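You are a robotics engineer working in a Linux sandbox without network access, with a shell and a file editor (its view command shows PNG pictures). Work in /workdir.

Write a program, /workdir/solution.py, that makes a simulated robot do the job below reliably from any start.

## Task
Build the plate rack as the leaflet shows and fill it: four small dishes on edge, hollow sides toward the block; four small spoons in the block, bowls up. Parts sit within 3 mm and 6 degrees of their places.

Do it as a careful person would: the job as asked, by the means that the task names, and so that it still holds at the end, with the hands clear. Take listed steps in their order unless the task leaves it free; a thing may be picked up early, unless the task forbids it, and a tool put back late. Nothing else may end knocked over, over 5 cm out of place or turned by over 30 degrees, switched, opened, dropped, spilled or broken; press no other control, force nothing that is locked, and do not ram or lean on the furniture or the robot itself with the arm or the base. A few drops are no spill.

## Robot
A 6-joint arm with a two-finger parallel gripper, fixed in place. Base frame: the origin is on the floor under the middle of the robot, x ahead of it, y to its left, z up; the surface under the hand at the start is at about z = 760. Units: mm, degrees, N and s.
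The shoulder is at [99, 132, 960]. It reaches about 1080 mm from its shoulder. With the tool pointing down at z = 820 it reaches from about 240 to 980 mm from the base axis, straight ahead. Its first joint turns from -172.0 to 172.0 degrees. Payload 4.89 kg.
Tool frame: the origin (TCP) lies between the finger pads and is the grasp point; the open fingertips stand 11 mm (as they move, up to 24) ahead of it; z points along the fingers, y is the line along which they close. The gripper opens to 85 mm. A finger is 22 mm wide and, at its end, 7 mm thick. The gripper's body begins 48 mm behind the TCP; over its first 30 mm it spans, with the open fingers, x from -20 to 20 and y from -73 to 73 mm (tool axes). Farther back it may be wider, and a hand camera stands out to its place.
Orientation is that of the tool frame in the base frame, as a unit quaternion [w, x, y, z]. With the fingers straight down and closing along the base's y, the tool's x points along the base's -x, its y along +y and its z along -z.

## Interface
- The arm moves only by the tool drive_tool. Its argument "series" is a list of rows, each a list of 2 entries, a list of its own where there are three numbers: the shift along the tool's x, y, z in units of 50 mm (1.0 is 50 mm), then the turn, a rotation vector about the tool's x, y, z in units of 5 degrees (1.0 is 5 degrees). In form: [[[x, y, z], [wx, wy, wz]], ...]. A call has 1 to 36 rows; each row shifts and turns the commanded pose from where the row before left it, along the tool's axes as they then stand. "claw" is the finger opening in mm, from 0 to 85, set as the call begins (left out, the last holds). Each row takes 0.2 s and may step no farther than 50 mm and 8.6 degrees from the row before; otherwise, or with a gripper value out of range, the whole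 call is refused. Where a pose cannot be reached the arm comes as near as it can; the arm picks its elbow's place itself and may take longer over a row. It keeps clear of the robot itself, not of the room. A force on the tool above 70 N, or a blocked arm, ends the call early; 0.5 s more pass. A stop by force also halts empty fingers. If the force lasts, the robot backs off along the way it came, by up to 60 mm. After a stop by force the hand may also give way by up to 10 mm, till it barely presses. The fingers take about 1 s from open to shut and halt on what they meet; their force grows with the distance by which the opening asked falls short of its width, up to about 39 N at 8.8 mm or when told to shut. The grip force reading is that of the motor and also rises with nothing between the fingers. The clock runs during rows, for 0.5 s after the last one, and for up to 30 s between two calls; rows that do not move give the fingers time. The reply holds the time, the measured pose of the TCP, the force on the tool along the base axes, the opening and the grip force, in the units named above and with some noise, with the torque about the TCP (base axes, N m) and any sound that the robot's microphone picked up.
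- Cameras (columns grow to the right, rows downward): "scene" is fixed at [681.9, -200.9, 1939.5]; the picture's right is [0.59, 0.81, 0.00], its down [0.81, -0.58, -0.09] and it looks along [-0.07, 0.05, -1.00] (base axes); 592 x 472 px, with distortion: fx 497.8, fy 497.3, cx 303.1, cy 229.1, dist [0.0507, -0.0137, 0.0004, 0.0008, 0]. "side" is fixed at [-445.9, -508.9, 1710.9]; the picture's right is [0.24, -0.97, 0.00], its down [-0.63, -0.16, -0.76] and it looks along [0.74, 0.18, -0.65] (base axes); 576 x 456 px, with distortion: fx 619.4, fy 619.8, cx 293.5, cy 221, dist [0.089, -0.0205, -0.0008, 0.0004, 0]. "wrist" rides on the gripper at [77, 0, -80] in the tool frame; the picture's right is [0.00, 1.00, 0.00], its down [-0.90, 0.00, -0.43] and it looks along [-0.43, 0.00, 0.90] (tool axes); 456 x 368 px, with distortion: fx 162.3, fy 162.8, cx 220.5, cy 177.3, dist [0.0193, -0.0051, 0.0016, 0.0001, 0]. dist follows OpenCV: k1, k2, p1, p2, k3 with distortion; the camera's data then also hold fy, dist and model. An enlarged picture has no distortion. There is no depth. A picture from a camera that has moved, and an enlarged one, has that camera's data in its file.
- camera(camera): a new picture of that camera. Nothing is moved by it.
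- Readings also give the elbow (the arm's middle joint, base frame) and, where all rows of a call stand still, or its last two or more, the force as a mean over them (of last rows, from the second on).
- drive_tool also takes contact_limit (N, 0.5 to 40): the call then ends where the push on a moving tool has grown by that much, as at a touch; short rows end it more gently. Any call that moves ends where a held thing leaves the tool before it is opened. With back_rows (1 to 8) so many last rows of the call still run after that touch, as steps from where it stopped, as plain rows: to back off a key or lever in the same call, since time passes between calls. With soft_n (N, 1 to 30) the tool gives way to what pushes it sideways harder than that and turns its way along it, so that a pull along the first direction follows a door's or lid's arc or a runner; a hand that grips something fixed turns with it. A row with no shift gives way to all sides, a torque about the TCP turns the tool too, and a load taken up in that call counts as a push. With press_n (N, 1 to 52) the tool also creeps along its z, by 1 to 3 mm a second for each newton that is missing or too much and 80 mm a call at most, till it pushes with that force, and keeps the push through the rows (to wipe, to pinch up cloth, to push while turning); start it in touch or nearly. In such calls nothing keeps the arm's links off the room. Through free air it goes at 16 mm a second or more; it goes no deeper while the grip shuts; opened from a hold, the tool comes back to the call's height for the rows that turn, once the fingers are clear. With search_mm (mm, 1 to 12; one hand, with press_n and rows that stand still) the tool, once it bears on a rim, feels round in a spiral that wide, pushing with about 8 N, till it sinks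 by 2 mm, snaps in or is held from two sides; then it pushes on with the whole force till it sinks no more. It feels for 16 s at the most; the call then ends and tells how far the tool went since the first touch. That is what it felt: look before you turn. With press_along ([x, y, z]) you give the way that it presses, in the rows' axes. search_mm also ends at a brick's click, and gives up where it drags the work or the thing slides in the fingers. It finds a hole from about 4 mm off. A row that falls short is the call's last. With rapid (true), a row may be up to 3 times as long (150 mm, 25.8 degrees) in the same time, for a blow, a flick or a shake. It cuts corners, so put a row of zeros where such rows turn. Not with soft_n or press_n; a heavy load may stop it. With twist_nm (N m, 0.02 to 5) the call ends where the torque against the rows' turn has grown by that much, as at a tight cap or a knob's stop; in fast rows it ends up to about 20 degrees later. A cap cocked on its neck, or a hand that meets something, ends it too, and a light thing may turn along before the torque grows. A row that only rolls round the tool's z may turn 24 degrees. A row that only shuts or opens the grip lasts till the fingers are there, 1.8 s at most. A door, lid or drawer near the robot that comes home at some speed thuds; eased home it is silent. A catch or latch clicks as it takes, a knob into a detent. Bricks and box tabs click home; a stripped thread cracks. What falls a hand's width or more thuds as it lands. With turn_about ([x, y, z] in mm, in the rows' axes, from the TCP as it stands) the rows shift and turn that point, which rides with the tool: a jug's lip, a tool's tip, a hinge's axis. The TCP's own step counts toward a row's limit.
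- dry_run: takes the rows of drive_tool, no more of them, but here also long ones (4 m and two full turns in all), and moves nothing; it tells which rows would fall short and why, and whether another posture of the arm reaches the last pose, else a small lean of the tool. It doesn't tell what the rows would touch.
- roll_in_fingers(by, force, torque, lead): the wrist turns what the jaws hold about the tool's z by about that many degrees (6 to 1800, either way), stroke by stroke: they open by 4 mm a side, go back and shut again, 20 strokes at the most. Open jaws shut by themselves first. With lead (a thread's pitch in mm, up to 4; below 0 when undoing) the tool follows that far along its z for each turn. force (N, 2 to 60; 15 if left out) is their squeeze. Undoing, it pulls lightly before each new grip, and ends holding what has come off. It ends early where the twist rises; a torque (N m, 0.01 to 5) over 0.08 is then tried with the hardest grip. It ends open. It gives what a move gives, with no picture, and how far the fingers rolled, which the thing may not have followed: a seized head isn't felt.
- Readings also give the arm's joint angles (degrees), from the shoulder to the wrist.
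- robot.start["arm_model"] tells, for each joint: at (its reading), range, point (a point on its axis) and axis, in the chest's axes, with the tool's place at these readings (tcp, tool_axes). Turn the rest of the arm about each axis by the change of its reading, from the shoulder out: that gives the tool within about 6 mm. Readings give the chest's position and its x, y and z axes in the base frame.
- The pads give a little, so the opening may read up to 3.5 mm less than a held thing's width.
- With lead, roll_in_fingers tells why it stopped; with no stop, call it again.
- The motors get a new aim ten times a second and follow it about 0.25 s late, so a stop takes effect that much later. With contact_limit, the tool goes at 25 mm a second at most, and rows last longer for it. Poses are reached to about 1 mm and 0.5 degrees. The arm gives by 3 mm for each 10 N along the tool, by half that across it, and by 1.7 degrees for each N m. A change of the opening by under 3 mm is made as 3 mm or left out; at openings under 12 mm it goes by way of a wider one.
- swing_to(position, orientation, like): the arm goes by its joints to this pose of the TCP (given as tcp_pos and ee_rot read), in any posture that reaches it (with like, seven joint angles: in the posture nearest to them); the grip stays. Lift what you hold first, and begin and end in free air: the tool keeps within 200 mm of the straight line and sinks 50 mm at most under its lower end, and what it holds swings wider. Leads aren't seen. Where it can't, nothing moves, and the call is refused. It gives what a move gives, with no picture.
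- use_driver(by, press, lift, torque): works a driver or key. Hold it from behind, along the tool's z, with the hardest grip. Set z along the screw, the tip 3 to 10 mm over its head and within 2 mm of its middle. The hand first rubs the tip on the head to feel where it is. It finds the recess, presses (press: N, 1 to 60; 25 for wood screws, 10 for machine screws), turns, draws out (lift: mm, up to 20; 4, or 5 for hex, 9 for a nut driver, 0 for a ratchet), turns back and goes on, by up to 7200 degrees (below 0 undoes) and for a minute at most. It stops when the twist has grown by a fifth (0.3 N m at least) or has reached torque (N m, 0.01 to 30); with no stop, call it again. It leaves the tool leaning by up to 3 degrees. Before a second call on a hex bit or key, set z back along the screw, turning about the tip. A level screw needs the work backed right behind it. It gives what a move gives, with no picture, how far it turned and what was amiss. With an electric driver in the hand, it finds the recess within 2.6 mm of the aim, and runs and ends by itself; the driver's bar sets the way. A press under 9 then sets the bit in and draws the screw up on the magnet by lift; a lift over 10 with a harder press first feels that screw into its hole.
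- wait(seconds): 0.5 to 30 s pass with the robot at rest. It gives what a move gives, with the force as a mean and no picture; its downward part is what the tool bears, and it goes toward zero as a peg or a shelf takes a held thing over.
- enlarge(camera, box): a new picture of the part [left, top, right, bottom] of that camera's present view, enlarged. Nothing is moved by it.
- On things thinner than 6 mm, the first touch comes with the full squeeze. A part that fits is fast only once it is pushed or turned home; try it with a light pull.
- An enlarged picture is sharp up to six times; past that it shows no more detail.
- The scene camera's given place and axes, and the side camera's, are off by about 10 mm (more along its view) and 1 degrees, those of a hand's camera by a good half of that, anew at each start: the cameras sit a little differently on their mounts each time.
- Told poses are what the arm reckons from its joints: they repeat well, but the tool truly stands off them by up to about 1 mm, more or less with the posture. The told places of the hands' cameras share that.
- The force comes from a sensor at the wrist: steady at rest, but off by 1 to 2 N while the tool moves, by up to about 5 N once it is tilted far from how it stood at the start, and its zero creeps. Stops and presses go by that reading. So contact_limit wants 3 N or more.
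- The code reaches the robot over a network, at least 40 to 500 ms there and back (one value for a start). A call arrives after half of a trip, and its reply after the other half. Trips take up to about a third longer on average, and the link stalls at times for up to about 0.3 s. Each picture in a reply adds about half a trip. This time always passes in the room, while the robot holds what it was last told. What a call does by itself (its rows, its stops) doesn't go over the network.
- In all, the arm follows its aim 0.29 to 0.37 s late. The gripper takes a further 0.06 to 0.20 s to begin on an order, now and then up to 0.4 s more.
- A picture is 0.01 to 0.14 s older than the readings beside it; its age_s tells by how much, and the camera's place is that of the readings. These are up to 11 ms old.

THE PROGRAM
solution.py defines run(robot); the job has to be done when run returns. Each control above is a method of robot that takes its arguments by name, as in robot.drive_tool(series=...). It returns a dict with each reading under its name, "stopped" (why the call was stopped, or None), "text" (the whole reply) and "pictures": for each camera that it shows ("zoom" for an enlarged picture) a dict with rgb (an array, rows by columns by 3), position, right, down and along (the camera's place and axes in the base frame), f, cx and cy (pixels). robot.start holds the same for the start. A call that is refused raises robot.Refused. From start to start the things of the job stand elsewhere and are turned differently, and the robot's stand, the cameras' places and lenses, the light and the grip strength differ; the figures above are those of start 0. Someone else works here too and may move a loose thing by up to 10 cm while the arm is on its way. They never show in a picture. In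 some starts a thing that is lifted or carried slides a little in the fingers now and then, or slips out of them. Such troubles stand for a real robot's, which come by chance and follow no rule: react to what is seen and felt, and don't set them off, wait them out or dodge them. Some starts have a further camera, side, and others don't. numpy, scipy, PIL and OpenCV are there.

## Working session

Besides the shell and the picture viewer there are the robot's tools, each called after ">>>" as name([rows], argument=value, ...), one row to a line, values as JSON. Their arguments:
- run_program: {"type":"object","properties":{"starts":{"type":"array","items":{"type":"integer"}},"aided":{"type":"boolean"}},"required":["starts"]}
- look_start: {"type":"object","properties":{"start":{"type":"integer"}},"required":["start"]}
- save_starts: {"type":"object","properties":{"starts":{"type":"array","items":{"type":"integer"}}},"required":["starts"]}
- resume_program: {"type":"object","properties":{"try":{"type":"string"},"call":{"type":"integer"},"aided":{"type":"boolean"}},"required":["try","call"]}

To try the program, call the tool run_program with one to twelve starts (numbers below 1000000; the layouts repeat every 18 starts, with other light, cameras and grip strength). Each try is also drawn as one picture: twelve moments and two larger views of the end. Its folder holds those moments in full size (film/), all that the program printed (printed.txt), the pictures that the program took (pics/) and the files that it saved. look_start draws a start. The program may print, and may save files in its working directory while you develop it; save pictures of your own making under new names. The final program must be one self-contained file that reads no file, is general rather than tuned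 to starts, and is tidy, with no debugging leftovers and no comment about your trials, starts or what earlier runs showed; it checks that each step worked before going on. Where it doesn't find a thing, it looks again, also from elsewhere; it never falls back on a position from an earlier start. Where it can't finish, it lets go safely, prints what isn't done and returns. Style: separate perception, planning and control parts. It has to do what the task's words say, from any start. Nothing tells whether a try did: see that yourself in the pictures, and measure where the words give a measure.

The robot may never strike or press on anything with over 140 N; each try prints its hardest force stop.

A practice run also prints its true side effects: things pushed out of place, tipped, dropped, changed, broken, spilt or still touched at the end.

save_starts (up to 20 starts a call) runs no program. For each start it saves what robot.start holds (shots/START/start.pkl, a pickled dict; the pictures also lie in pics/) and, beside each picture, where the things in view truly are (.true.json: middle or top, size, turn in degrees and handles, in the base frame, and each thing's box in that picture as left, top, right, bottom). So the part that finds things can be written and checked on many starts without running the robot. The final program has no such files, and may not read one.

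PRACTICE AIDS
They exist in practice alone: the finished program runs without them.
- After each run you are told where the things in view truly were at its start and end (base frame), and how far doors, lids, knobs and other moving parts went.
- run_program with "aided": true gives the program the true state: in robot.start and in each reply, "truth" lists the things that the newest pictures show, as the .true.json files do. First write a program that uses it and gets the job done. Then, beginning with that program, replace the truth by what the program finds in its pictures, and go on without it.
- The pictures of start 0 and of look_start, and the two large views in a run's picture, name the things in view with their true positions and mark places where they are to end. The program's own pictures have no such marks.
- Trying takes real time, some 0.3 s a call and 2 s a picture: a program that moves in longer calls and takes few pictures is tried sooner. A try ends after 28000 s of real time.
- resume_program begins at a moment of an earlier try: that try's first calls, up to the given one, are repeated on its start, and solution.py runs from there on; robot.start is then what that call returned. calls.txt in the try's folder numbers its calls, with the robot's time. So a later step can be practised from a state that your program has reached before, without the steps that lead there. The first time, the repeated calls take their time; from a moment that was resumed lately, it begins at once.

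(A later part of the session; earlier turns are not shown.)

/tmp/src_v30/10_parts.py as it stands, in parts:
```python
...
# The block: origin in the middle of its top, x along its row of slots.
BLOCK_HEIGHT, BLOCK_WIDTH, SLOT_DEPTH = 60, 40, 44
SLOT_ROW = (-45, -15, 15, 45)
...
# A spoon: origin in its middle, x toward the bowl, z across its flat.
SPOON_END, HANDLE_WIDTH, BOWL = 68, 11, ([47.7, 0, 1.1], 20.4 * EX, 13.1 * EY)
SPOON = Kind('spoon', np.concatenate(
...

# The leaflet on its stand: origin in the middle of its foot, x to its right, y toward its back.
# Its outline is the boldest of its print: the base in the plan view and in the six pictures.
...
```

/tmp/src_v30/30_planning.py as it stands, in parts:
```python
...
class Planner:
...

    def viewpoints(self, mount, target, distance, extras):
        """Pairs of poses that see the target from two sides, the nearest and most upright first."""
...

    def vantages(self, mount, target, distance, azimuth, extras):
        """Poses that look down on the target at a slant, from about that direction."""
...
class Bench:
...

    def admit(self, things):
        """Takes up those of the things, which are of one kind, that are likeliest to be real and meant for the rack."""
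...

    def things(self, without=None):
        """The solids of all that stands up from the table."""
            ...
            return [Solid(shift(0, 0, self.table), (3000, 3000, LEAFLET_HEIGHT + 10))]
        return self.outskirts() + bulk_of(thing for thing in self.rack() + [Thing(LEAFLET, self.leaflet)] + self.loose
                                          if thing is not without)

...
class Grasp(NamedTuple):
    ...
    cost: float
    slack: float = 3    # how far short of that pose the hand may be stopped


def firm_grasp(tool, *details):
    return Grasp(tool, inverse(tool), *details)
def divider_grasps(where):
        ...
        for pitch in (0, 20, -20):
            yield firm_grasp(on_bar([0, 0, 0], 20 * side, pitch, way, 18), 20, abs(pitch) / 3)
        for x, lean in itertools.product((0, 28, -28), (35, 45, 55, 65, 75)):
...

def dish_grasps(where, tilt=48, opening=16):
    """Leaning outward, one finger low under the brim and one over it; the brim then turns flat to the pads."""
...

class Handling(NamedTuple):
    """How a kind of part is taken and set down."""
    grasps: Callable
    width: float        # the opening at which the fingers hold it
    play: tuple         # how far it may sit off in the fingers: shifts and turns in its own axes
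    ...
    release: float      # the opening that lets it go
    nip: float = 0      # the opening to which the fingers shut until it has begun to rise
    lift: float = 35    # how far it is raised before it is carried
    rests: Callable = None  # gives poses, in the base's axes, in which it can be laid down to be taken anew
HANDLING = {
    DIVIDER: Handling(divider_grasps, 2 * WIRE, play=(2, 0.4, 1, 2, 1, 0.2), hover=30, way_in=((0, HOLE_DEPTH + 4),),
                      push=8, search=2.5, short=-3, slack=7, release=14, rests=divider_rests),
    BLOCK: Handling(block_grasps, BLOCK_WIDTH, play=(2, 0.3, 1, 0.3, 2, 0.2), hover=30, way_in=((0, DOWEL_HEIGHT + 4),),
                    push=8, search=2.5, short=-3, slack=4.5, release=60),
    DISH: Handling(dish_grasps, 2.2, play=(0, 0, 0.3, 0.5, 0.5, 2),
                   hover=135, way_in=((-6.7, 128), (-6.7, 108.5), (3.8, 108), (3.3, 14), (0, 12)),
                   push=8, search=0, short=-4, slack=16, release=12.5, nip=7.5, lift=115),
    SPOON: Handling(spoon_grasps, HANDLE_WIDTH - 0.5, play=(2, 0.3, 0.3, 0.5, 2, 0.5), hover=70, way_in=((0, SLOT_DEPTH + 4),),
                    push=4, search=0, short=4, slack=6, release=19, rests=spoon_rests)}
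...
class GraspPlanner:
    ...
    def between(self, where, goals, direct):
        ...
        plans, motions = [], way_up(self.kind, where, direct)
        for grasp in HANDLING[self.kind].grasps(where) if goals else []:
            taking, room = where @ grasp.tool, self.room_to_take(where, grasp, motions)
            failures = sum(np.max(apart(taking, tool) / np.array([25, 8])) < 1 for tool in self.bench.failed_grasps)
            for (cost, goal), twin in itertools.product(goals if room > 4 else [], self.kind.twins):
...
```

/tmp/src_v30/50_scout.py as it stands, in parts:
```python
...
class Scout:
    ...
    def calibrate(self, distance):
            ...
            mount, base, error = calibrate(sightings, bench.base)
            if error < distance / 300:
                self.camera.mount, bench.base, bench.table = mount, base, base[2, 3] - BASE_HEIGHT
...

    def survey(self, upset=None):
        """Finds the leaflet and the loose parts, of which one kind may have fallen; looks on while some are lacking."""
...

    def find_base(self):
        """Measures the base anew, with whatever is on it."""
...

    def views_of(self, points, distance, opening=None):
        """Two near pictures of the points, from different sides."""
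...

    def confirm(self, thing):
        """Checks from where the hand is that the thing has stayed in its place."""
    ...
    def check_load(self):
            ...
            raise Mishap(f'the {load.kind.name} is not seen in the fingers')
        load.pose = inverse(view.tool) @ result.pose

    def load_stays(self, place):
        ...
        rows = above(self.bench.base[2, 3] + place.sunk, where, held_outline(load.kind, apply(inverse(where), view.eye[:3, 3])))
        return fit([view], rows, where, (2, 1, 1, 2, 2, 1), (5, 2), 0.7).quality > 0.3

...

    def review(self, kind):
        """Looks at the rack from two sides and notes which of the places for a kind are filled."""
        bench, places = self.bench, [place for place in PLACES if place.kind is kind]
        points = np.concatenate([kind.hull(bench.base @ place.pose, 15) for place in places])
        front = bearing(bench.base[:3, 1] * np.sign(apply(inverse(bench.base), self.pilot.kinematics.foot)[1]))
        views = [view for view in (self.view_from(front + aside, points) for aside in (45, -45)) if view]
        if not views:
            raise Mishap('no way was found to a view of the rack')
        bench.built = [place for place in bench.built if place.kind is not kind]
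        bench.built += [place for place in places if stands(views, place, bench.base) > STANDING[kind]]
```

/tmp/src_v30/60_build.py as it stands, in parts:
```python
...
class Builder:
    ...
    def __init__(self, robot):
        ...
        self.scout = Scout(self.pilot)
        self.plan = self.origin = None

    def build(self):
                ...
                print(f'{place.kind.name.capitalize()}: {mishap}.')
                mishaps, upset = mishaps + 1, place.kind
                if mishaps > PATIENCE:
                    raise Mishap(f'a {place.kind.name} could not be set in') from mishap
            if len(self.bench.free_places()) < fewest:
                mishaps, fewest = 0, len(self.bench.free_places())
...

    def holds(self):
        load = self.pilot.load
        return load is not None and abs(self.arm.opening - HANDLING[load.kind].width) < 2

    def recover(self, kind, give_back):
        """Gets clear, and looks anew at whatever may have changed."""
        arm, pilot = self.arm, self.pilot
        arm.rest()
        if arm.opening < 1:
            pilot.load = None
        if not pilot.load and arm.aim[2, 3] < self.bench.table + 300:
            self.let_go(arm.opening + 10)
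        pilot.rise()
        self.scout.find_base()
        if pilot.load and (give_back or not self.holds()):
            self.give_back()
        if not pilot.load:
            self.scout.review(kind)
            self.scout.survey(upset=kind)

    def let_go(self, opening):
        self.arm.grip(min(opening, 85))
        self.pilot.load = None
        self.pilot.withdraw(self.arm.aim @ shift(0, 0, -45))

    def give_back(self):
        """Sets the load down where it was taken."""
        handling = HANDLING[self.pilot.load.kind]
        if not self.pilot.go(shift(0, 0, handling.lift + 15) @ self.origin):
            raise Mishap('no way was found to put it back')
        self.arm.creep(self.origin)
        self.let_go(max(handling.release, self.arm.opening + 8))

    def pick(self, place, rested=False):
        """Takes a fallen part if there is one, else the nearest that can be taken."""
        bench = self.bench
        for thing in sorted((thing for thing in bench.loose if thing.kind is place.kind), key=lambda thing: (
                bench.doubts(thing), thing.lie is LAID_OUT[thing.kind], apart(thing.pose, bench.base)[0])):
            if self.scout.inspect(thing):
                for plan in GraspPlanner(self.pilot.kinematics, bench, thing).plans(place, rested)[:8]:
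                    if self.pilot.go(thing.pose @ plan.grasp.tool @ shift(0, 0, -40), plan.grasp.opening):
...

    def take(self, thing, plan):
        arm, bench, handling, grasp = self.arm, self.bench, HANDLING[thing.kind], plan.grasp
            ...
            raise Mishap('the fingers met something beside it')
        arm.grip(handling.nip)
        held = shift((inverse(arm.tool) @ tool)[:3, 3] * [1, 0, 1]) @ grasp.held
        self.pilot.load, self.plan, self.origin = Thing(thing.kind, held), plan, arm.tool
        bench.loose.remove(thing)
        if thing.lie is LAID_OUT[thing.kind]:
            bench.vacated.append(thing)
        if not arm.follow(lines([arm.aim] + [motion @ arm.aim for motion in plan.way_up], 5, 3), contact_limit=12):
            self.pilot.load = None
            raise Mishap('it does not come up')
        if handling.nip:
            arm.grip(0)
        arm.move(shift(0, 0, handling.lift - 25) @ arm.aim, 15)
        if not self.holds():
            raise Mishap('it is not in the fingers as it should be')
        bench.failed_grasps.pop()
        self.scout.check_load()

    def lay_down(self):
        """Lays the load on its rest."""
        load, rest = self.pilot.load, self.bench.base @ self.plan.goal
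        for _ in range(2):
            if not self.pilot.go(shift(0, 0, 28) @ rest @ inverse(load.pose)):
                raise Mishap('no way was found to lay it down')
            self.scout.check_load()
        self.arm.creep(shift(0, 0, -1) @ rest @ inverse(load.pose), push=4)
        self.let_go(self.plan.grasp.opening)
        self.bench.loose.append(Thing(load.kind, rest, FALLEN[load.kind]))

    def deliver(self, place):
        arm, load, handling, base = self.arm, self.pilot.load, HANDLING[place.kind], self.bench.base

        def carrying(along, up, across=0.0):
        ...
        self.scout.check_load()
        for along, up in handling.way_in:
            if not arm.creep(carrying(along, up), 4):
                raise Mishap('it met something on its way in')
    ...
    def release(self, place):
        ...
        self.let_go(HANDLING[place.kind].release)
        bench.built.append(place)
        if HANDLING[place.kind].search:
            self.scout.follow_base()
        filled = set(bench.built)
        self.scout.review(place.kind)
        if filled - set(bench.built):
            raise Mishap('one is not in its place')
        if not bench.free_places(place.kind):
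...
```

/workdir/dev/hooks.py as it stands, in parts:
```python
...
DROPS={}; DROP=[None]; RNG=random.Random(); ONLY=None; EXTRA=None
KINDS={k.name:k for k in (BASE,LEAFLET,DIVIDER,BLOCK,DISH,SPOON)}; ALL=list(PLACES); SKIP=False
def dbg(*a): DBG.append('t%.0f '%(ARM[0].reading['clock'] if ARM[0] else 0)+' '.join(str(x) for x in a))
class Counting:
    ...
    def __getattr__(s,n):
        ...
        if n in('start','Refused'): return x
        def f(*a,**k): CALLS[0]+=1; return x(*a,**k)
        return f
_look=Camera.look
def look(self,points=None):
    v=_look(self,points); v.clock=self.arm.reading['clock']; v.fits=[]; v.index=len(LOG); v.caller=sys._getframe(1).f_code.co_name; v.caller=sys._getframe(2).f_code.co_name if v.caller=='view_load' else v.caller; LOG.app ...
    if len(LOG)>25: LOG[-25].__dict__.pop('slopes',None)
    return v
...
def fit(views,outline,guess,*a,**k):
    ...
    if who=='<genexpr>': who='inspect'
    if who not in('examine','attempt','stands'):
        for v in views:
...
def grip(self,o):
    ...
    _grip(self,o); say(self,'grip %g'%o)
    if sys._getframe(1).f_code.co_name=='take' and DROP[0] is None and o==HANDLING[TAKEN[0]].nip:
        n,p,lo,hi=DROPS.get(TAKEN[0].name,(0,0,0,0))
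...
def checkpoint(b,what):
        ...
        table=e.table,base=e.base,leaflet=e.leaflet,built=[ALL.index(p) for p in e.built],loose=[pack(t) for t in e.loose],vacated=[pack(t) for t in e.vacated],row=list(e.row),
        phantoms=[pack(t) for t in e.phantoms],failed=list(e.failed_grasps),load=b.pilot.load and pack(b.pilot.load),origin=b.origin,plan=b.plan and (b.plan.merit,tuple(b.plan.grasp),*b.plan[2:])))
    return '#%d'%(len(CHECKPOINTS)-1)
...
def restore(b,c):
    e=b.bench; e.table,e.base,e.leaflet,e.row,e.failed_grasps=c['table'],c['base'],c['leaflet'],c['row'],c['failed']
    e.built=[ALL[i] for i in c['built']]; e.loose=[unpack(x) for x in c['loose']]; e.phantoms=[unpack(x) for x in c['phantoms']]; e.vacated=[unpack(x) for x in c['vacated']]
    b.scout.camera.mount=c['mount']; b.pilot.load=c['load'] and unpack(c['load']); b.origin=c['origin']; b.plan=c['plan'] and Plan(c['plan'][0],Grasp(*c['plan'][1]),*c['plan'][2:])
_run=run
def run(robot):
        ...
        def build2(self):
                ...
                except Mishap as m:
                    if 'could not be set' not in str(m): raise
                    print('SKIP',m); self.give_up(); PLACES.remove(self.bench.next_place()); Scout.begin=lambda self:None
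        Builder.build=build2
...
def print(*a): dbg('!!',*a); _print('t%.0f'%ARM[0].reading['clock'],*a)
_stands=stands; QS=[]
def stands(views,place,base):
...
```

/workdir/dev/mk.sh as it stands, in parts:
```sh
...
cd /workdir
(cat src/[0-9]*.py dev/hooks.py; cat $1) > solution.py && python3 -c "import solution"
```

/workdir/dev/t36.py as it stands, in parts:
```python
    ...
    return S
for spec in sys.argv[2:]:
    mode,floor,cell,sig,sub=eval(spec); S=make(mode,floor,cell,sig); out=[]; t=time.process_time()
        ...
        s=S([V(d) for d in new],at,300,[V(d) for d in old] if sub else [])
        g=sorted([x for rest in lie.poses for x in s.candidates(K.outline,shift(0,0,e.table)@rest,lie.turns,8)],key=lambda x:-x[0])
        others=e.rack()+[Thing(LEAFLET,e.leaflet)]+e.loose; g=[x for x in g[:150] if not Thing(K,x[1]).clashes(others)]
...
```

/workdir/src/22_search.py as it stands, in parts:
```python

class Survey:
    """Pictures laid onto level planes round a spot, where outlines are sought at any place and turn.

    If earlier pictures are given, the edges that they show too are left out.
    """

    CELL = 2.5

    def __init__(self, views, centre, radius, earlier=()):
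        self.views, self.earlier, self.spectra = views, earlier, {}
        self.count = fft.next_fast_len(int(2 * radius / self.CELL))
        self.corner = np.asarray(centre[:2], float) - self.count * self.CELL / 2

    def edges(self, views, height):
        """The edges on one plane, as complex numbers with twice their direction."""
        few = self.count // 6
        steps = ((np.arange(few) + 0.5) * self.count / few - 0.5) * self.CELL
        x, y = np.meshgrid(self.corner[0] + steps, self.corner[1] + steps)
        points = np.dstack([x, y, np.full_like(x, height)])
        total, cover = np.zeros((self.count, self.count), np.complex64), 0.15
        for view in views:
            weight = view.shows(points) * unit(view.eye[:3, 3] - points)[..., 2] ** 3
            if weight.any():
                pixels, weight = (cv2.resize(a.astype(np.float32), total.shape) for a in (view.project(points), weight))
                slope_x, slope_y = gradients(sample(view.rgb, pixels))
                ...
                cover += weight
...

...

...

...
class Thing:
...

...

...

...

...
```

```bash
cd /workdir; python3 - <<'E'
s=open('dev/t36.py').read()
s=s.replace("lie.turns,8)],key=lambda x:-x[0])","lie.turns,30)],key=lambda x:-x[0]); g=sorted([(a*grey(s.views,K,p),p) for a,p in g],key=lambda x:-x[0])")
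s=s.replace("for spec in","""def grey(views,K,p):
    P=apply(p,K.balls[:,:3]); C=[]
    for v in views:
        m=v.shows(P)
        if m.any(): C.append(sample(v.rgb,v.project(P[m])[None])[0].astype(float))
    if not C: return 0
    C=np.concatenate(C); return np.mean((C.min(1)+10)/(C.max(1)+10))
for spec in""")
open('dev/t37.py','w').write(s)
E
(python3 dev/t37.py spoon "'plain',.03,2.5,0,0" "'plain',.3,2.5,0,0"  "'plain',.03,2.5,0,1" > /tmp/o1 2>&1 & python3 dev/t37.py spoon "'ridge',.02,2.5,1.5,0" "'ridge',.05,2.5,3,0" "'plain',.1,2.5,0,0" > /tmp/o2 2>&1; wait); cat /tmp/o1 /tmp/o2
```

```text
'plain',.03,2.5,0,0 42s 0(1.16) 7(0.92) 80(0.73) 0(1.47) 0(1.13) 2(0.99) 0(1.13) 0(1.27)
'plain',.3,2.5,0,0 40s 0(1.17) 6(0.81) 86(0.61) 0(1.72) 0(1.20) 0(1.02) 0(1.23) 0(1.25)
'plain',.03,2.5,0,1 49s 17(0.81) -- 18(0.73) 0(1.51) 0(1.40) -- -- 130(0.62)
'ridge',.02,2.5,1.5,0 43s 0(1.17) 3(0.89) 5(0.72) 0(1.84) 0(1.14) 0(1.21) 0(1.28) 0(1.44)
'ridge',.05,2.5,3,0 42s 0(1.16) 6(0.89) 14(0.68) 0(1.90) 0(1.18) 0(1.18) 0(1.32) 0(1.48)
'plain',.1,2.5,0,0 40s 0(1.16) 7(0.87) 50(0.68) 0(1.61) 0(1.15) 1(0.99) 0(1.18) 0(1.29)
```

```bash
cd /workdir; (python3 dev/t37.py dividerdish "'plain',.03,2.5,0,0" "'ridge',.02,2.5,1.5,0" > /tmp/o1 2>&1 & python3 dev/t36.py dividerdish "'plain',.03,2.5,0,0" "'ridge',.02,2.5,1.5,0" > /tmp/o2 2>&1; wait); cat /tmp/o1 /tmp/o2
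```

```text
'plain',.03,2.5,0,0 29s 0(1.10) 0(1.13) 0(1.06) 0(1.18) 0(1.27) 0(1.21) 1(0.89) 0(1.16) 0(1.11) 0(1.07)
'ridge',.02,2.5,1.5,0 31s 1(0.95) 0(1.13) 3(0.89) 0(1.06) 1(1.00) 0(1.22) 1(0.92) 0(1.33) 0(1.11) 0(1.06)
'plain',.03,2.5,0,0 21s 3(0.90) 0(1.16) 0(1.00) 0(1.16) 0(1.09) 0(1.24) 0(1.00) 0(1.10) 0(1.07) 0(1.07)
'ridge',.02,2.5,1.5,0 23s 6(0.88) 0(1.13) 6(0.87) 0(1.14) 2(0.88) 0(1.22) 0(1.03) 0(1.13) 0(1.07) 0(1.06)
```

```bash
cd /workdir; cat > dev/t38.py <<'E'
import sys; sys.path.insert(0,'/workdir/dev')
from tools import *
for run,i,j in (('030_start32',38,40),('030_start33',200,202)):
    L=load(run); a,b=L[i],L[j]; where=b.tool@inverse(a.tool)@a.fits[0][1]; view=b; kind=DIVIDER; play=np.array(HANDLING[kind].play)
    pads = apply(inverse(where) @ view.tool, [[0, 0, fingertip(0) - 6]])
    about = where @ shift(kind.outline[cdist(pads, kind.outline[:, :3]).argmin(), :3])
    for d in (0,6,12,18):
        guess = about @ nudge([0,0,0,d,0,0]) @ inverse(about) @ where
        for pl in (play,play*[0.3,1,1,1,1,1],play*[3,1,3,3,3,1]):
            r=fit([view],kind.outline,guess,pl,(8,3,1.5),about=about); E=inverse(about)@r.pose@inverse(where)@about
            print(run,d,'%.2f'%r.quality,r.shown,E[:3,3].round(1),rotation_vector(E).round(1))
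E
python3 dev/t38.py
cat > dev/t39.py <<'E'
import sys,re; sys.path.insert(0,'/workdir/dev')
from tools import *
cs=[]
for run in ('030_start25','030_start26','030_start28','030_start29','030_start31'):
    L=load(run)
    for l in open(f'/workdir/runs/{run}/debug.txt'):
        m=re.search(r'review dish \[(\d+), (\d+)\] (\S{4}) (.*)',l)
        if m:
            V2=[L[int(m[1])],L[int(m[2])]]; qs=[float(x) for x in m[4].split()]
            cs+=[(V2,f[1],q>0.5) for f,q in zip(V2[0].fits,qs)]
def test(name,pre,spread,reaches,tol,h=RIM,extra=None):
    Q=[];D=[]
    for V2,where,yes in cs:
        z=where[2,3]-RIM; w=where@pre; rows=above(z+h,w,DISH.outline if extra is None else np.r_[DISH.outline,extra])
        foot=where@shift(-RIM,0,0); r=fit(V2,rows,w,spread,reaches,tol,about=foot); Q.append(r.quality)
        if yes: E=inverse(foot)@r.pose@inverse(where)@foot; D.append(np.r_[E[:3,3],rotation_vector(E)])
    Q=np.array(Q); Y=np.array([c[2] for c in cs]); print(name,'yes',np.percentile(Q[Y],[0,10,50]),'no',np.percentile(Q[~Y],[50,90,100]),np.mean(D,0),np.std(D,0))
test('now',np.eye(4),(1.5,1.5,3,2,2.5,0),(12,5,2),.7)
pre=turn_at([-RIM,0,0],EY,4)
test('lean',pre,(1,1,1.5,1,1,0),(6,3,1.5),.5)
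test('brim',pre,(1,1,1.5,1,1,0),(6,3,1.5),.5,RIM,arc([0,0,0],BRIM*EX,BRIM*EY,60))
test('low',pre,(1,1,1.5,1,1,0),(6,3,1.5),.5,30)
E
python3 dev/t39.py
```

```text
030_start32 0 0.40 41 [ 0.2 -0.2 -0.2] [-0.  -0.1 -0.1]
030_start32 0 0.41 41 [ 0.1 -0.2 -0.2] [-0.1 -0.2 -0.1]
030_start32 0 0.40 41 [-0.  -0.1 -0.9] [-0.1 -0.2 -0.1]
030_start32 6 0.55 34 [-1.4 -0.   0. ] [ 5.1  0.6 -0.1]
030_start32 6 0.59 32 [-0.5 -0.1  0.1] [ 5.1  1.2 -0.2]
030_start32 6 0.64 33 [-0.5  0.   0.3] [ 5.1  2.  -0.2]
030_start32 12 0.00 30 [-0.1 -0.1 -0.2] [11.6  0.1 -0. ]
030_start32 12 0.00 30 [-0.  -0.1 -0.2] [11.6  0.1 -0. ]
030_start32 12 0.66 33 [-7.5 -0.  -0. ] [11.4  1.3 -0.1]
030_start32 18 0.00 30 [ 0.  -0.2 -0.2] [15.5  0.2 -0.1]
030_start32 18 0.00 30 [ 0.  -0.2 -0.2] [15.5  0.2 -0.1]
030_start32 18 0.00 29 [ 0.5 -0.  -0.5] [15.4  0.9 -0.2]
030_start33 0 0.33 49 [-2.7  0.1  1.3] [-2.3 -0.5  0. ]
030_start33 0 0.09 50 [-0.1  0.1  0.4] [-3.5 -0.4  0. ]
030_start33 0 0.29 49 [-2.3  0.  -1.2] [-6.2 -0.4  0. ]
030_start33 6 0.31 50 [-3.2  0.2  1.4] [ 1.1 -0.4  0. ]
030_start33 6 0.10 52 [-0.2  0.  -1. ] [ 5.6 -0.1  0. ]
030_start33 6 0.53 49 [-8.   0.1  0.8] [-1.5  2.1 -0.1]
030_start33 12 0.12 54 [-0.9  0.  -1. ] [11.9 -0.1  0. ]
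030_start33 12 0.08 54 [-0.2  0.  -1. ] [11.7 -0.   0. ]
030_start33 12 0.37 51 [-8.  0. -1.] [11.7 -0.   0. ]
030_start33 18 0.07 56 [-0.7  0.  -1. ] [18.3 -0.   0. ]
030_start33 18 0.04 56 [-0.1  0.  -0.9] [18.3  0.  -0. ]
030_start33 18 0.38 51 [-8.   0.  -1.2] [14.3 -0.4  0.1]
now yes [0.57 0.59 0.67] no [0.35 0.39 0.47] [-0.51 -0.84 -0.51 -0.17  3.65 -0.  ] [0.62 1.47 1.75 0.43 0.74 0.  ]
lean yes [0.5  0.51 0.6 ] no [0.25 0.29 0.33] [-0.27 -0.63  0.09 -0.2   3.88 -0.01] [0.54 1.33 1.1  0.42 0.5  0.01]
brim yes [0.39 0.43 0.48] no [0.22 0.27 0.28] [-0.55 -0.65 -0.26 -0.06  3.91 -0.  ] [0.56 1.34 0.75 0.55 0.43 0.02]
low yes [0.43 0.48 0.54] no [0.24 0.28 0.33] [-0.24 -0.51  0.22 -0.24  3.9  -0.01] [0.55 1.26 1.23 0.35 0.57 0.01]
```

```bash
cd /workdir; python3 - <<'E'
def sub(p,*pairs):
    s=open(p).read()
    for a,b in pairs:
        if isinstance(a,tuple):
            i=s.index(a[0]); j=s.index(a[1],i) if a[1] else len(s); s=s[:i]+b+s[j:]
        else:
            assert s.count(a)==1,(p,a,s.count(a)); s=s.replace(a,b)
    open(p,'w').write(s)
import inspect
open('/workdir/dev/ed.py','w').write('''def sub(p,*pairs):
    p='/workdir/'+p; s=open(p).read()
    for a,b in pairs:
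        if isinstance(a,tuple):
            i=s.index(a[0]); j=s.index(a[1],i) if a[1] else len(s); s=s[:i]+b+s[j:]
        else:
            assert s.count(a)==1,(p,a,s.count(a)); s=s.replace(a,b)
    open(p,'w').write(s)
''')
sub('src/22_search.py',
(('class Survey:','    def candidates('),'''class Survey:
    """Pictures laid onto level planes round a spot, where outlines are sought at any place and turn.

    A crisp survey keeps only the crests of the edges.
    """

    CELL = 2.5

    def __init__(self, views, centre, radius, crisp=False):
        self.views, self.crisp, self.spectra = views, crisp, {}
        self.count = fft.next_fast_len(int(2 * radius / self.CELL))
        self.corner = np.asarray(centre[:2], float) - self.count * self.CELL / 2

    def edges(self, rgb):
        """The edges of a picture, as complex numbers with twice their direction."""
        slope_x, slope_y = gradients(rgb)
        field = (slope_x + 1j * slope_y) ** 2 @ np.ones(3, np.float32)
        power = np.abs(field)
        if not self.crisp:
            return field / (power + 0.03)
        crest = np.maximum(np.sqrt(power) - cv2.GaussianBlur(np.sqrt(power), (0, 0), 1.5), 0)
        return field / (power + 1e-9) * crest / (crest + 0.02)

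    def spectrum(self, height):
        """The transform of the edges on one plane."""
        if height not in self.spectra:
            few = self.count // 6
            steps = ((np.arange(few) + 0.5) * self.count / few - 0.5) * self.CELL
            x, y = np.meshgrid(self.corner[0] + steps, self.corner[1] + steps)
            points = np.dstack([x, y, np.full_like(x, height)])
            total, cover = np.zeros((self.count, self.count), np.complex64), 0.15
            for view in self.views:
                weight = view.shows(points) * unit(view.eye[:3, 3] - points)[..., 2] ** 3
                if weight.any():
                    pixels, weight = (cv2.resize(a.astype(np.float32), total.shape) for a in (view.project(points), weight))
                    total += weight * self.edges(sample(view.rgb, pixels))
                    cover += weight
            self.spectra[height] = fft.fft2(total / cover)
        return self.spectra[height]

'''),
(('def find(','def fit_rack'),'''def greyness(views, points):
    """From 0 to 1, how free of colour the views are at the points: steel is, wood and boards are not."""
    colours = np.concatenate([sample(view.rgb, view.project(points)[None])[0, view.shows(points)] for view in views]) + 10.0
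    return np.sum(colours.min(1) / colours.max(1)) / max(len(colours), 1)


def find(survey, kind, lie, table, count, others=()):
    """The things of a kind that lie in that way in a survey, beside the others that are known, the surest first."""
    guesses = [entry for rest in lie.poses
               for entry in survey.candidates(kind.outline, shift(0, 0, table) @ rest, lie.turns, 2 * count)]
    if kind in STEEL:
        guesses = [(score * greyness(survey.views, apply(guess, kind.balls[:, :3])), guess) for score, guess in guesses]
    guesses = (guess for _, guess in sorted(guesses, key=lambda entry: -entry[0]) if not Thing(kind, guess).clashes(others))
    things = [examine(survey.views, kind, lie, guess) for guess in itertools.islice(guesses, count + 2 * len(lie.poses))]
    return sorted((thing for thing in things if thing.quality > lie.least), key=lambda thing: -thing.quality)


def measure(views, thing):
    """The best fit of a thing in near views, from its pose and from those that are easily taken for it."""
    guesses = [thing.pose]
    if thing.kind is DIVIDER and thing.pose[2, 2] < 0.5:
        guesses.append(thing.pose @ turn_at([0, 0, -CROSSBAR / 2], EX, 180))
    if thing.kind is SPOON and thing.fallen:
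        guesses += [thing.pose @ turn(EX, degrees) for degrees in (-60, -30, 30, 60, 90)]
    result = max((fit(views, thing.kind.outline, guess, thing.lie.spread) for guess in guesses), key=lambda result: result.quality)
    if thing.fallen:
        result = fit(views, thing.kind.outline, result.pose, thing.lie.spread)
    return result


'''),
(('def lookalikes','def examine'),''),
('''    def clashes(self, others):''','''    @property
    def fallen(self):
        return self.lie is not LAID_OUT[self.kind]

    def clashes(self, others):'''),
(('    best = attempt(np.zeros(6)','class Sighting'),'''    best = attempt(np.zeros(6), play, (8, 3, 1.5))
    for turns, looseness, reaches in ((range(-16, 17, 4), 1, (8, 3, 1.5)), (range(-48, 49, 12), 3, (20, 8, 3, 1.5))):
        if best.quality < 0.45:
            slips = [np.eye(6)[axis] * degrees for axis in (3, 4, 5) if play[axis] > 1.5 for degrees in turns]
            other = max((attempt(slip, play * np.where(play > 0.6, looseness, 1), reaches) for slip in slips),
                        key=lambda result: result.quality * np.sqrt(min(result.shown / max(best.shown, 1), 1)))
            best = other if other.quality > best.quality + 0.1 else best
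    return best


STANDING = {DIVIDER: 0.3, BLOCK: 0.4, DISH: 0.42, SPOON: 0.42}   # the least quality of a true fit on the rack


def fit_standing(views, place, base):
    """A part in its place on the rack, where it may lean a little; a dish leans back on a divider."""
    where, kind, spread = base @ place.pose, place.kind, (1.5, 1.5, 1.5, 2.5, 2.5, 2)
    foot = pose(base[:3, :3], [*where[:2, 3], base[2, 3] + place.sunk])
    if kind is DISH:
        where, spread = where @ turn_at([-RIM, 0, 0], EY, 4), (1.5, 1.5, 1, 0, 1, 1)
    rows = above(base[2, 3] + (RIM if kind is DISH else place.sunk), where, kind.outline)
    return fit(views, rows, where, spread, (9, 4, 1.5), about=foot)


'''))
sub('src/10_parts.py',('''# The leaflet on its stand''','''STEEL = (DIVIDER, DISH, SPOON)

# The leaflet on its stand'''))
E
cat > dev/t39.py <<'E'
import sys,re; sys.path.insert(0,'/workdir/dev')
from tools import *
R={}
for run in ('030_start25','030_start26','030_start28','030_start29','030_start31'):
    L=load(run)
    for l in open(f'/workdir/runs/{run}/debug.txt'):
        m=re.search(r'review (\w+) \[(\d+), (\d+)\] (\S+) (.*)',l)
        if m:
            V2=[L[int(m[2])],L[int(m[3])]]; qs=[float(x) for x in m[5].split()]; P=[p for p in PLACES if p.kind.name==m[1]]
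            if len(P)!=len(qs): continue
            for p,f,q in zip(P,V2[0].fits,qs): R.setdefault((m[1],q>(0.5 if m[1]=='dish' else 0.42)),[]).append(fit_standing(V2,p,f[1]@inverse(p.pose)).quality)
for k in sorted(R): print(k,len(R[k]),np.percentile(R[k],[0,10,50,90,100]))
E
python3 dev/t39.py
```

```text
('block', True) 5 [0.6  0.61 0.82 0.84 0.84]
('dish', False) 65 [0.17 0.21 0.25 0.31 0.33]
('dish', True) 39 [0.49 0.52 0.6  0.67 0.68]
('divider', False) 50 [0.01 0.02 0.06 0.11 0.13]
('divider', True) 75 [0.39 0.43 0.48 0.53 0.56]
('spoon', False) 51 [0.06 0.09 0.12 0.2  0.26]
('spoon', True) 57 [0.47 0.53 0.59 0.65 0.69]
```

```bash
cd /workdir; cat > /tmp/e.py <<'E'
import sys; sys.path.insert(0,'/workdir/dev')
from ed import sub
sub('src/22_search.py',('{DIVIDER: 0.3, BLOCK: 0.4, DISH: 0.42, SPOON: 0.42}','{DIVIDER: 0.26, BLOCK: 0.35, DISH: 0.41, SPOON: 0.36}'))
sub('src/30_planning.py',
(('    def viewpoints(','    def vantages'),'''    def viewpoints(self, mount, target, distance, count, extras):
        """Sets of poses that see the target from so many sides, the nearest and most upright first."""
        slants = [(0, 0)] + [(degrees, way) for degrees in (20, 40) for way in range(0, 360, 45)]
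        wishes = sorted(itertools.product((0, 180, 45, -45, 90, -90, 135, -135), slants),
                        key=lambda wish: min(abs(wish[0]), 190 - abs(wish[0])) + 3 * wish[1][0])
        for further, (spin, (degrees, way)) in itertools.product((0, 80, 170), wishes):
            middle = turn(heading(way), degrees) @ frame([0, 0, 0], -UP, -level(target)) @ turn(UP, spin)
            tools = [view_pose(mount, target, distance + further, middle @ turn(heading(360 * side / count), 14))
                     for side in range(count)]
            if all(self.clearance(tool, extras) > 22 for tool in tools):
                yield tools

'''),
(('    def admit(','    def things('),'''    def known(self):
        return self.rack() + [Thing(LEAFLET, self.leaflet)] + self.loose

    def admit(self, things):
        """Takes up those of the things, which are of one kind, that are likeliest to be real and meant for the rack."""
        for thing in sorted(things, key=lambda thing: thing.lie.least - thing.quality + 0.2 * self.doubts(thing)):
            aside, behind, _ = apply(inverse(self.leaflet), thing.points.mean(0))
            wanted = sum(other.kind is thing.kind for other in self.loose) <= len(self.free_places(thing.kind))
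            if wanted and thing.quality > thing.lie.least and behind < 250 and not thing.clashes(self.known()):
                self.loose.append(thing)
                self.row.append(aside)

'''),
('''bulk_of(thing for thing in self.rack() + [Thing(LEAFLET, self.leaflet)] + self.loose
                                          if thing is not without)''','bulk_of(thing for thing in self.known() if thing is not without)'),
('''    slack: float = 3    # how far short of that pose the hand may be stopped
''','''    slack: float = 3    # how far short of that pose the hand may be stopped
    nips: tuple = ()    # the openings through which the fingers shut while it begins to rise
    rough: bool = False  # whether it is left to chance how the thing sits in the fingers
'''),
('20 * side, pitch, way, 18), 20,','24 * side, pitch, way, 18), 20,'),
(('def dish_grasps','class Handling'),'''def dish_grasps(where, opening=16):
    """On the brim, which turns flat to the pads; where the dish lies flat, leaning outward with one finger low under it."""
    for tilt, direction, side in itertools.product((48, 70, 90), range(0, 360, 12), (1, -1)):
        sin, cos, outward = np.sin(np.radians(tilt)), np.cos(np.radians(tilt)), heading(direction)
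        along, across = -(sin * outward + cos * UP), cos * outward - sin * UP
        middle, depth = ((RIM + BRIM) * cos + 1.5 * sin) / 2, (90 - tilt) / 7.5 - BRIM * sin - 0.5
        tool = frame(middle * across + (depth - fingertip(opening)) * along, along, side * np.cross(across, along))
        held = frame([0, -side, fingertip(2) + BRIM + 0.5], -side * EY, -UP)
        slant = angle_between((where @ tool)[:3, 2], -UP)
        if slant < 62:
            cost = abs(tilt - angle_between(where[:3, 2], UP) - 48) / 4 - 20 * (where[2, :3] @ outward)
            yield Grasp(tool, held, opening, cost, 3.5, (7.5, 4.4) if tilt < 60 else ())


def spoon_grasps(where, opening=19):
    """On the edges of the handle, leaning over the bowl; else a pinch from above, however it is rolled."""
    def on_handle(x, tilt, way):
        along = rotation(EY * tilt) @ -UP
        corner = FINGER_WIDTH / 2 * abs(along[0])
        height = min(1, corner - 5)
        return frame([x, 0, height] - fingertip(opening) * along, along, way), (height - corner - 1.5) / along[2]

    for twin, tilt in itertools.product(SPOON.twins, (50, 55, 45, 60)):
        if abs(where[2, 1]) < 0.4 and (where @ twin)[2, 2] > -0.2:
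            tool, slack = on_handle(-19, tilt, UP)
            yield firm_grasp(twin @ tool, opening, abs(tilt - 50) / 2, slack)
    unrolled = inverse(where) @ frame(where[:3, 3], UP - where[2, 0] * where[:3, 0], where[:3, 0])
    for x, tilt, way in itertools.product((-19, -48, 8), (0, 25, -25), (EX, -EX)):
        tool, slack = on_handle(x, tilt, way)
        cost = 8 + abs(tilt) / 4 + abs(x + 10) / 8
        yield Grasp(unrolled @ tool, inverse(tool), opening, cost, slack + 5 * abs(where[2, 1]), rough=True)


'''),
('    width: float        # the opening at which the fingers hold it','    width: tuple        # the least and greatest opening at which the fingers hold it'),
('    nip: float = 0      # the opening to which the fingers shut until it has begun to rise\n',''),
('divider_grasps, 2 * WIRE,','divider_grasps, (4, 7.5),'),('block_grasps, BLOCK_WIDTH,','block_grasps, (37.5, 42),'),
('dish_grasps, 2.2,','dish_grasps, (1.2, 3.5),'),('spoon_grasps, HANDLE_WIDTH - 0.5,','spoon_grasps, (8.5, 12.5),'),
('nip=7.5, lift=115','lift=85'),
('for grasp in HANDLING[self.kind].grasps(where) if goals else []:','for grasp in HANDLING[self.kind].grasps(where) if goals else []:\n            if direct and grasp.rough:\n                continue'))
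sub('src/10_parts.py',('BLOCK_HEIGHT, BLOCK_WIDTH, SLOT_DEPTH = 60, 40, 44','BLOCK_HEIGHT, SLOT_DEPTH = 60, 44'),('SPOON_END, HANDLE_WIDTH, BOWL = 68, 11, (','SPOON_END, BOWL = 68, ('))
sub('src/50_scout.py',
('error < distance / 300','error < distance / 130'),
(('    def survey(','    def find_base'),'''    def survey(self, upset=None, spot=None):
        """Finds the leaflet and the loose parts, of which one kind may have fallen near a spot; looks on while some are lacking."""
        bench, views = self.bench, self.sweep(0, 3)
        for further, radius in ((260, 370), (-130, 720), (400, 720)):
            views += self.sweep(further, 3)
            if bench.leaflet is None:
                found = find(Survey(views, bench.base[:3, 3], 400), LEAFLET, LAID_OUT[LEAFLET], bench.table, 5)
                bench.leaflet = found[0].pose if found else None
            if bench.leaflet is not None:
                self.take_stock(Survey(views, bench.base[:3, 3], 720), upset and Survey(views, spot, radius, upset is SPOON), upset)
                if not any(map(bench.lacks, HANDLING)):
                    return
        if bench.leaflet is None:
            raise Mishap('the leaflet was not found')

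    def take_stock(self, survey, around_spot, upset):
        """Lists the loose things.  Those that have stayed come first, then the plainest kinds; they rule out others in their room."""
        bench = self.bench
        known, bench.loose = [thing for thing in bench.loose if not bench.doubts(thing)], []
        bench.admit([examine(survey.views, thing.kind, thing.lie, thing.pose) for thing in known])
        for kind in (BLOCK, DISH, SPOON, DIVIDER):
            if kind is upset or bench.lacks(kind):
                found = find(survey, kind, LAID_OUT[kind], bench.table, 16, bench.known())
                if upset:
                    found += find(around_spot if kind is upset else survey, kind, FALLEN[kind], bench.table, 12, bench.known())
                bench.admit(found)

'''),
(('    def views_of(','    def confirm'),'''    def views_of(self, points, distance, count=2, opening=None):
        """Near pictures of the points, from so many sides."""
        choices = self.pilot.planner.viewpoints(self.camera.mount, points.mean(0), distance, count, self.pilot.extras(opening))
        for tools in itertools.islice(choices, 8):
            first = np.argmin([apart(tool, self.arm.aim)[0] for tool in tools])
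            views = [self.camera.look(points) for tool in tools[first:] + tools[:first] if self.pilot.go(tool, opening)]
            if len(views) == count:
                return views
        raise Mishap('no way was found to a near view')

    def inspect(self, thing):
        """Measures a loose thing from near by; tells whether it is there."""
        result = measure(self.views_of(thing.kind.hull(thing.pose, 12), 220, 4 if thing.fallen else 2, 20), thing)
        if result.quality < 0.85 * thing.lie.least:
            self.bench.loose.remove(thing)
            self.bench.phantoms.append(thing)
            return False
        thing.pose = result.pose
        return True

'''),
('''        load.pose = inverse(view.tool) @ result.pose''','''        load.pose, load.quality = inverse(view.tool) @ result.pose, result.quality'''),
('(5, 2), 0.7).quality > 0.3','(5, 2), 0.7).quality > 0.7 * min(load.quality, 0.65)'),
(('    def review(',None),'''    def review(self, kind):
        """Looks at the rack from two sides: which places for a kind are no longer filled, and what has fallen into others."""
        bench, places = self.bench, [place for place in PLACES if place.kind is kind]
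        points = np.concatenate([kind.hull(bench.base @ place.pose, 15) for place in places])
        front = bearing(bench.base[:3, 1] * np.sign(apply(inverse(bench.base), self.pilot.kinematics.foot)[1]))
        views = [view for view in (self.view_from(front + aside, points) for aside in (45, -45)) if view]
        if not views:
            raise Mishap('no way was found to a view of the rack')
        strays = []
        for place in places:
            result = fit_standing(views, place, bench.base)
            if place in bench.built and result.quality < STANDING[kind]:
                bench.built.remove(place)
            elif place not in bench.built and result.quality > STANDING[kind]:
                strays.append(Thing(kind, result.pose, FALLEN[kind], 1.0))
        return strays
'''))
sub('src/60_build.py',
(('    def holds(','    def take('),'''    def holds(self):
        if self.pilot.load is None:
            return False
        least, most = HANDLING[self.pilot.load.kind].width
        return (0.8 if self.plan.grasp.rough else least) < self.arm.opening < most

    def recover(self, kind, give_back):
        """Gets clear, and looks anew at whatever may have changed."""
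        arm, pilot = self.arm, self.pilot
        arm.rest()
        if arm.opening < 0.8:
            pilot.load = None
        if not pilot.load and arm.aim[2, 3] < self.bench.table + 300:
            self.let_go(arm.opening + 10)
        pilot.rise()
        self.scout.find_base()
        if pilot.load and (give_back or not self.holds()):
            self.give_back()
        if not pilot.load:
            self.bench.admit(self.scout.review(kind))
            self.scout.survey(kind, self.spot)

    def let_go(self, opening):
        self.arm.grip(min(opening, 85))
        self.pilot.load = None
        self.pilot.withdraw(self.arm.aim @ shift(0, 0, -45))

    def give_back(self):
        """Sets the load down where it was taken, or else on a free spot further along the row."""
        pilot, load, handling = self.pilot, self.pilot.load, HANDLING[self.pilot.load.kind]
        for aside in sorted(range(-240, 241, 30), key=abs):
            tool = shift(aside * self.bench.leaflet[:3, 0]) @ self.origin
            free = distances(moved_balls(shift(0, 0, 10) @ tool @ load.pose, load.kind.balls), self.bench.things()).min() > 0
            if (free or not aside) and pilot.go(shift(0, 0, handling.lift + 40) @ tool):
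                self.spot = tool[:3, 3]
                self.arm.creep(shift(0, 0, -20 if aside else 0) @ tool)
                return self.let_go(max(handling.release, self.arm.opening + 8))
        raise Mishap('no way was found to put it back')

    def pick(self, place, rested=False):
        """Takes a fallen part if there is one, else the nearest that can be taken."""
        bench = self.bench
        for thing in sorted((thing for thing in bench.loose if thing.kind is place.kind), key=lambda thing: (
                bench.doubts(thing), -thing.quality if thing.fallen else apart(thing.pose, bench.base)[0])):
            self.spot = thing.pose[:3, 3]
            if self.scout.inspect(thing):
                for plan in GraspPlanner(self.pilot.kinematics, bench, thing).plans(place, rested)[:8]:
                    if self.pilot.go(thing.pose @ plan.grasp.tool @ shift(0, 0, -40), plan.grasp.opening):
                        return self.take(thing, plan)
            elif bench.lacks(place.kind):
                raise Mishap('one is not where it was seen')
        raise Mishap('none can be taken')

'''),
(('        arm.grip(handling.nip)','    def deliver'),'''        held = shift((inverse(arm.tool) @ tool)[:3, 3] * [1, 0, 1]) @ grasp.held
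        self.plan, self.origin = plan, arm.tool
        bench.loose.remove(thing)
        if not thing.fallen:
            bench.vacated.append(thing)
        for opening, motions in [(nip, [shift(0, 0, 15)]) for nip in grasp.nips] + [(0, plan.way_up)]:
            arm.grip(opening)
            if not arm.follow(lines([arm.aim] + [motion @ arm.aim for motion in motions], 5, 3), contact_limit=12):
                raise Mishap('it does not come up')
        self.pilot.load = Thing(thing.kind, held)
        arm.move(shift(0, 0, handling.lift - 25) @ arm.aim, 15)
        if not self.holds():
            raise Mishap('it is not in the fingers as it should be')
        bench.failed_grasps.pop()
        if not grasp.rough:
            self.scout.check_load()

    def lay_down(self):
        """Lays the load on its rest."""
        load, rest = self.pilot.load, self.bench.base @ self.plan.goal
        for _ in range(2):
            if not self.pilot.go(shift(0, 0, 28) @ rest @ inverse(load.pose)):
                raise Mishap('no way was found to lay it down')
            if not self.plan.grasp.rough:
                self.scout.check_load()
        self.arm.creep(shift(0, 0, -3) @ rest @ inverse(load.pose), push=4)
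        self.let_go(self.plan.grasp.opening)
        self.bench.loose.append(Thing(load.kind, rest, FALLEN[load.kind], 1.0))

'''),
('''        for along, up in handling.way_in:
            if''','''        if Planner(self.pilot.kinematics, self.bench.solids()).clearance(carrying(0, 0)) < -15:
            raise Mishap('it sits too far off in the fingers')
        for along, up in handling.way_in:
            if'''),
('self.plan = self.origin = None','self.plan = self.origin = self.spot = None'),
('''                mishaps, upset = mishaps + 1, place.kind
''','''                mishaps, upset = mishaps + 1, place.kind
                if self.pilot.load:
                    self.spot = self.arm.tool[:3, 3]
'''),
('''        bench.built.append(place)
''','''        bench.built.append(place)
        self.spot = (bench.base @ place.pose)[:3, 3]
'''),
('''        filled = set(bench.built)
        self.scout.review(place.kind)
        if filled - set(bench.built):
''','''        filled = len(bench.built)
        self.scout.review(place.kind)
        if len(bench.built) < filled:
'''))
sub('dev/hooks.py',
("if who not in('examine','attempt','stands'):","if who=='measure': who='inspect'\n    elif who=='inspect': who='attempt'\n    if who not in('examine','attempt','fit_standing','inspect'):"),
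("and o==HANDLING[TAKEN[0]].nip:","and o==0:"),
("e.leaflet,e.row,e.failed_grasps=c['table']","e.leaflet,e.row,e.failed_grasps=c['table']"),
("b.origin=c['origin'];","b.origin=c['origin']; b.spot=c['spot'];"),("origin=b.origin,","origin=b.origin,spot=b.spot,"),
("print('SKIP',m); self.give_up();","print('SKIP',m); self.give_up(); self.pilot.load=None;"),
(('_stands=stands',None),'''_stands=fit_standing; QS=[]
def fit_standing(views,place,base):
    r=_stands(views,place,base); QS.append(r); return r
_review=Scout.review
def review(self,kind):
    n=len(LOG); was=''.join('x' if p in self.bench.built else '-' for p in PLACES if p.kind is kind); del QS[:]; r=_review(self,kind)
    dbg('  review',kind.name,list(range(n,len(LOG))),was,*['%.2f'%q.quality for q in QS])
    for v in LOG[n:]: v.fits[:]=[(kind.outline,q.pose,q.quality) for q in QS]
    return r
Scout.review=review
_measure=measure
def measure(views,thing):
    r=_measure(views,thing); E=inverse(thing.pose)@r.pose
    for v in views: v.fits[:]=[(thing.kind.outline,r.pose,r.quality)]
    dbg('  fit inspect',thing.kind.name+'*'*thing.fallen,[v.index for v in views],'q%.2f n%d'%(r.quality,r.shown),E[:3,3].round(),rotation_vector(E).round(),r.pose[:3,3].round(),'tilt %.0f'%angle_between(r.pose[:3,2],UP)); return r
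_sweep=Scout.sweep
def sweep(self,further,count):
    out=_sweep(self,further,count)
    if count==3 and further==0 and TRUTH: dbg('  truth',' '.join('%s(%d,%d,%d)'%(k[0],*x) for k,x in sorted(TRUTH.items()) if self.bench.leaflet is not None and SPOT[0] and k[0] in SPOT[0].name))
    return out
Scout.sweep=sweep
'''))
E
python3 /tmp/e.py; grep -n "truth" dev/e*.py | head -3; python3 -c "
import json,glob
f=sorted(glob.glob('/workdir/shots/*/pics/*scene*.true.json')+glob.glob('/workdir/shots/*/*scene*.true.json'))[0]; d=json.load(open(f)); print(type(d)); print(json.dumps(d)[:900])"
```

```text
dev/e1.py:3:    print(type(robot.start['truth']), str(robot.start['truth'])[:300])
dev/e11.py:33:        print([(t['centre'],t['size'],t['yaw'],t['tilt']) for t in robot.camera(camera='wrist')['truth'] if t['name'] in('small steel dish','wire divider') and t['centre'][2]>800])
dev/e6.py:54:        pickle.dump((a.mount,B,robot.start['arm_model'],robot.start['truth']),open('state.pkl','wb'))
<class 'dict'>
{"time_s": 0.0, "things": [{"name": "plate rack base", "centre": [606.0, -216.0, 776.0], "size": [300.0, 150.0, 32.0], "yaw": -131.0, "tilt": 0, "foot_top_z": [760.0, 792.0], "box": [213, 206, 346, 284]}, {"name": "wire divider", "centre": [464.0, -384.0, 833.0], "size": [6.0, 124.0, 130.0], "yaw": -135.0, "tilt": 3, "foot_top_z": [768.0, 898.0], "box": [166, 205, 194, 263]}, {"name": "wire divider", "centre": [442.0, -407.0, 833.0], "size": [6.0, 124.0, 130.0], "yaw": -135.0, "tilt": 3, "foot_top_z": [768.0, 898.0], "box": [151, 203, 180, 260]}, {"name": "wire divider", "centre": [419.0, -429.0, 833.0], "size": [6.0, 124.0, 130.0], "yaw": -135.0, "tilt": 3, "foot_top_z": [768.0, 898.0], "box": [136, 201, 167, 258]}, {"name": "wire divider", "centre": [396.0, -452.0, 833.0], "size":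 [6.0, 124.0, 130.0], "yaw": -135.0, "tilt": 3, "foot_top_z": [768.0, 898.0], "box": [121, 198, 154, 255]},
```

```bash
cd /workdir; cat > /tmp/e.py <<'E'
import sys; sys.path.insert(0,'/workdir/dev')
from ed import sub
sub('dev/hooks.py',
("        def f(*a,**k): CALLS[0]+=1; return x(*a,**k)\n","""        def f(*a,**k):
            CALLS[0]+=1; r=x(*a,**k)
            if n=='enlarge':
                for t in r.get('truth') or []: TRUTH[(t['name'],*(int(c//6) for c in t['centre']))]=t
            return r
"""),
("SKIP=False\n","SKIP=False; TRUTH={}\n"),
(('_sweep=Scout.sweep',None),'''_survey=Scout.survey
def survey(self,upset=None,spot=None):
    TRUTH.clear(); _survey(self,upset,spot)
    if upset and TRUTH:
        known=[p.points.mean(0) for p in self.bench.rack() if p.kind is upset]
        dbg('  truth',' '.join('(%d,%d,%d) tilt %d'%(*t['centre'],t['tilt']) for t in TRUTH.values() if t['name'] in('wire divider','spoon block','small steel dish','small steel spoon') and t['name'].endswith(upset.name) and all(np.hypot(*(k-t['centre'])[:2])>14 for k in known)))
Scout.survey=survey
'''),
("if 'could not be set' not in str(m): raise","if 'could not be set' not in str(m) or 'divider' in str(m) or 'block' in str(m): raise"))
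E
python3 /tmp/e.py; cat > dev/x4.py <<'E'

DROPS={'divider':(2,0.3,15,420),'block':(1,0.35,15,300),'dish':(2,0.5,10,520),'spoon':(2,0.5,10,480)}; SKIP=True; PATIENCE=3
E
dev/mk.sh dev/x4.py; python3 -m pyflakes solution.py 2>&1 | grep -v "redefinition" | head; sed -n 1,30p dev/t29.py | cut -c1-160
```

```text
python3.13: No module named pyflakes
exec(open('dev/t7.py').read().split('if __name__==')[0])
def bench_of(s):
    T=truth(s); b=Bench(); K=Kinematics(pickle.load(open(f'/workdir/shots/{s%18}/start.pkl','rb')))
    get=lambda n:[t for t in T if t['name']==n]
    yaw=lambda t:t.get('turn',t.get('yaw'))
    o=min((np.array(t['centre']) for t in get('wire divider')),key=lambda c:c@U)-213*U; o[2]=760
    t=get('plate rack base')[0]; b.base=shift(*t['centre'][:2],780)@turn(UP,yaw(t)); b.leaflet=frame(o+57*U+86*V,UP,U)
    L=[Thing(DIVIDER,frame([*t['centre'][:2],893],UP,V),LAID_OUT[DIVIDER]) for t in get('wire divider')]
    L+=[Thing(DISH,shift(*t['centre'][:2],t['centre'][2]+9),LAID_OUT[DISH]) for t in get('small steel dish')]
    L+=[Thing(BLOCK,shift(*t['centre'][:2],t['centre'][2]+30)@turn(UP,yaw(t)+90),LAID_OUT[BLOCK]) for t in get('spoon block')]
    L+=[Thing(SPOON,frame(t['centre'],UP,V),LAID_OUT[SPOON]) for t in get('small steel spoon')]
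    b.loose=L; b.row+=[apply(inverse(b.leaflet),t.pose[:3,3])[0] for t in L]
    return K,b,o
if __name__=='__main__':
  print(truth(0)[0])
  rng=np.random.default_rng(1)
  for s in range(0,18,2):
    K,b,o=bench_of(s); n=rng.integers(0,5)
    D=sorted([t for t in b.loose if t.kind is DIVIDER],key=lambda t:t.pose[:3,3]@U)
    for p,t in zip(STEPS[0][:n],D): b.built.append(p); b.loose.remove(t)
    t=D[n]; place=STEPS[0][n]; t0=time.time(); P=GraspPlanner(K,b,t).plans(place,False); line_='%d n%d standing %.0f %.1fs |'%(s,n,P[0].merit,time.time()-t0)
    for name,w in (('on base',b.base@shift(130,0,3)@turn(UP,90)@turn(EX,90)),('table',shift(o+200*U-150*V+3*UP)@turn(UP,rng.uniform(0,360))@turn(EX,90))):
        t.pose=w; t0=time.time(); P=GraspPlanner(K,b,t).plans(place,False)
        line_+=' %s %d %s %.1fs |'%(name,len(P),P and ('%.0f'%P[0].merit,P[0].direct,P[0].goal[:2,3].round().tolist(),P[0].grasp.tool[:3,3].round().tolist()),ti
    print(line_)
```

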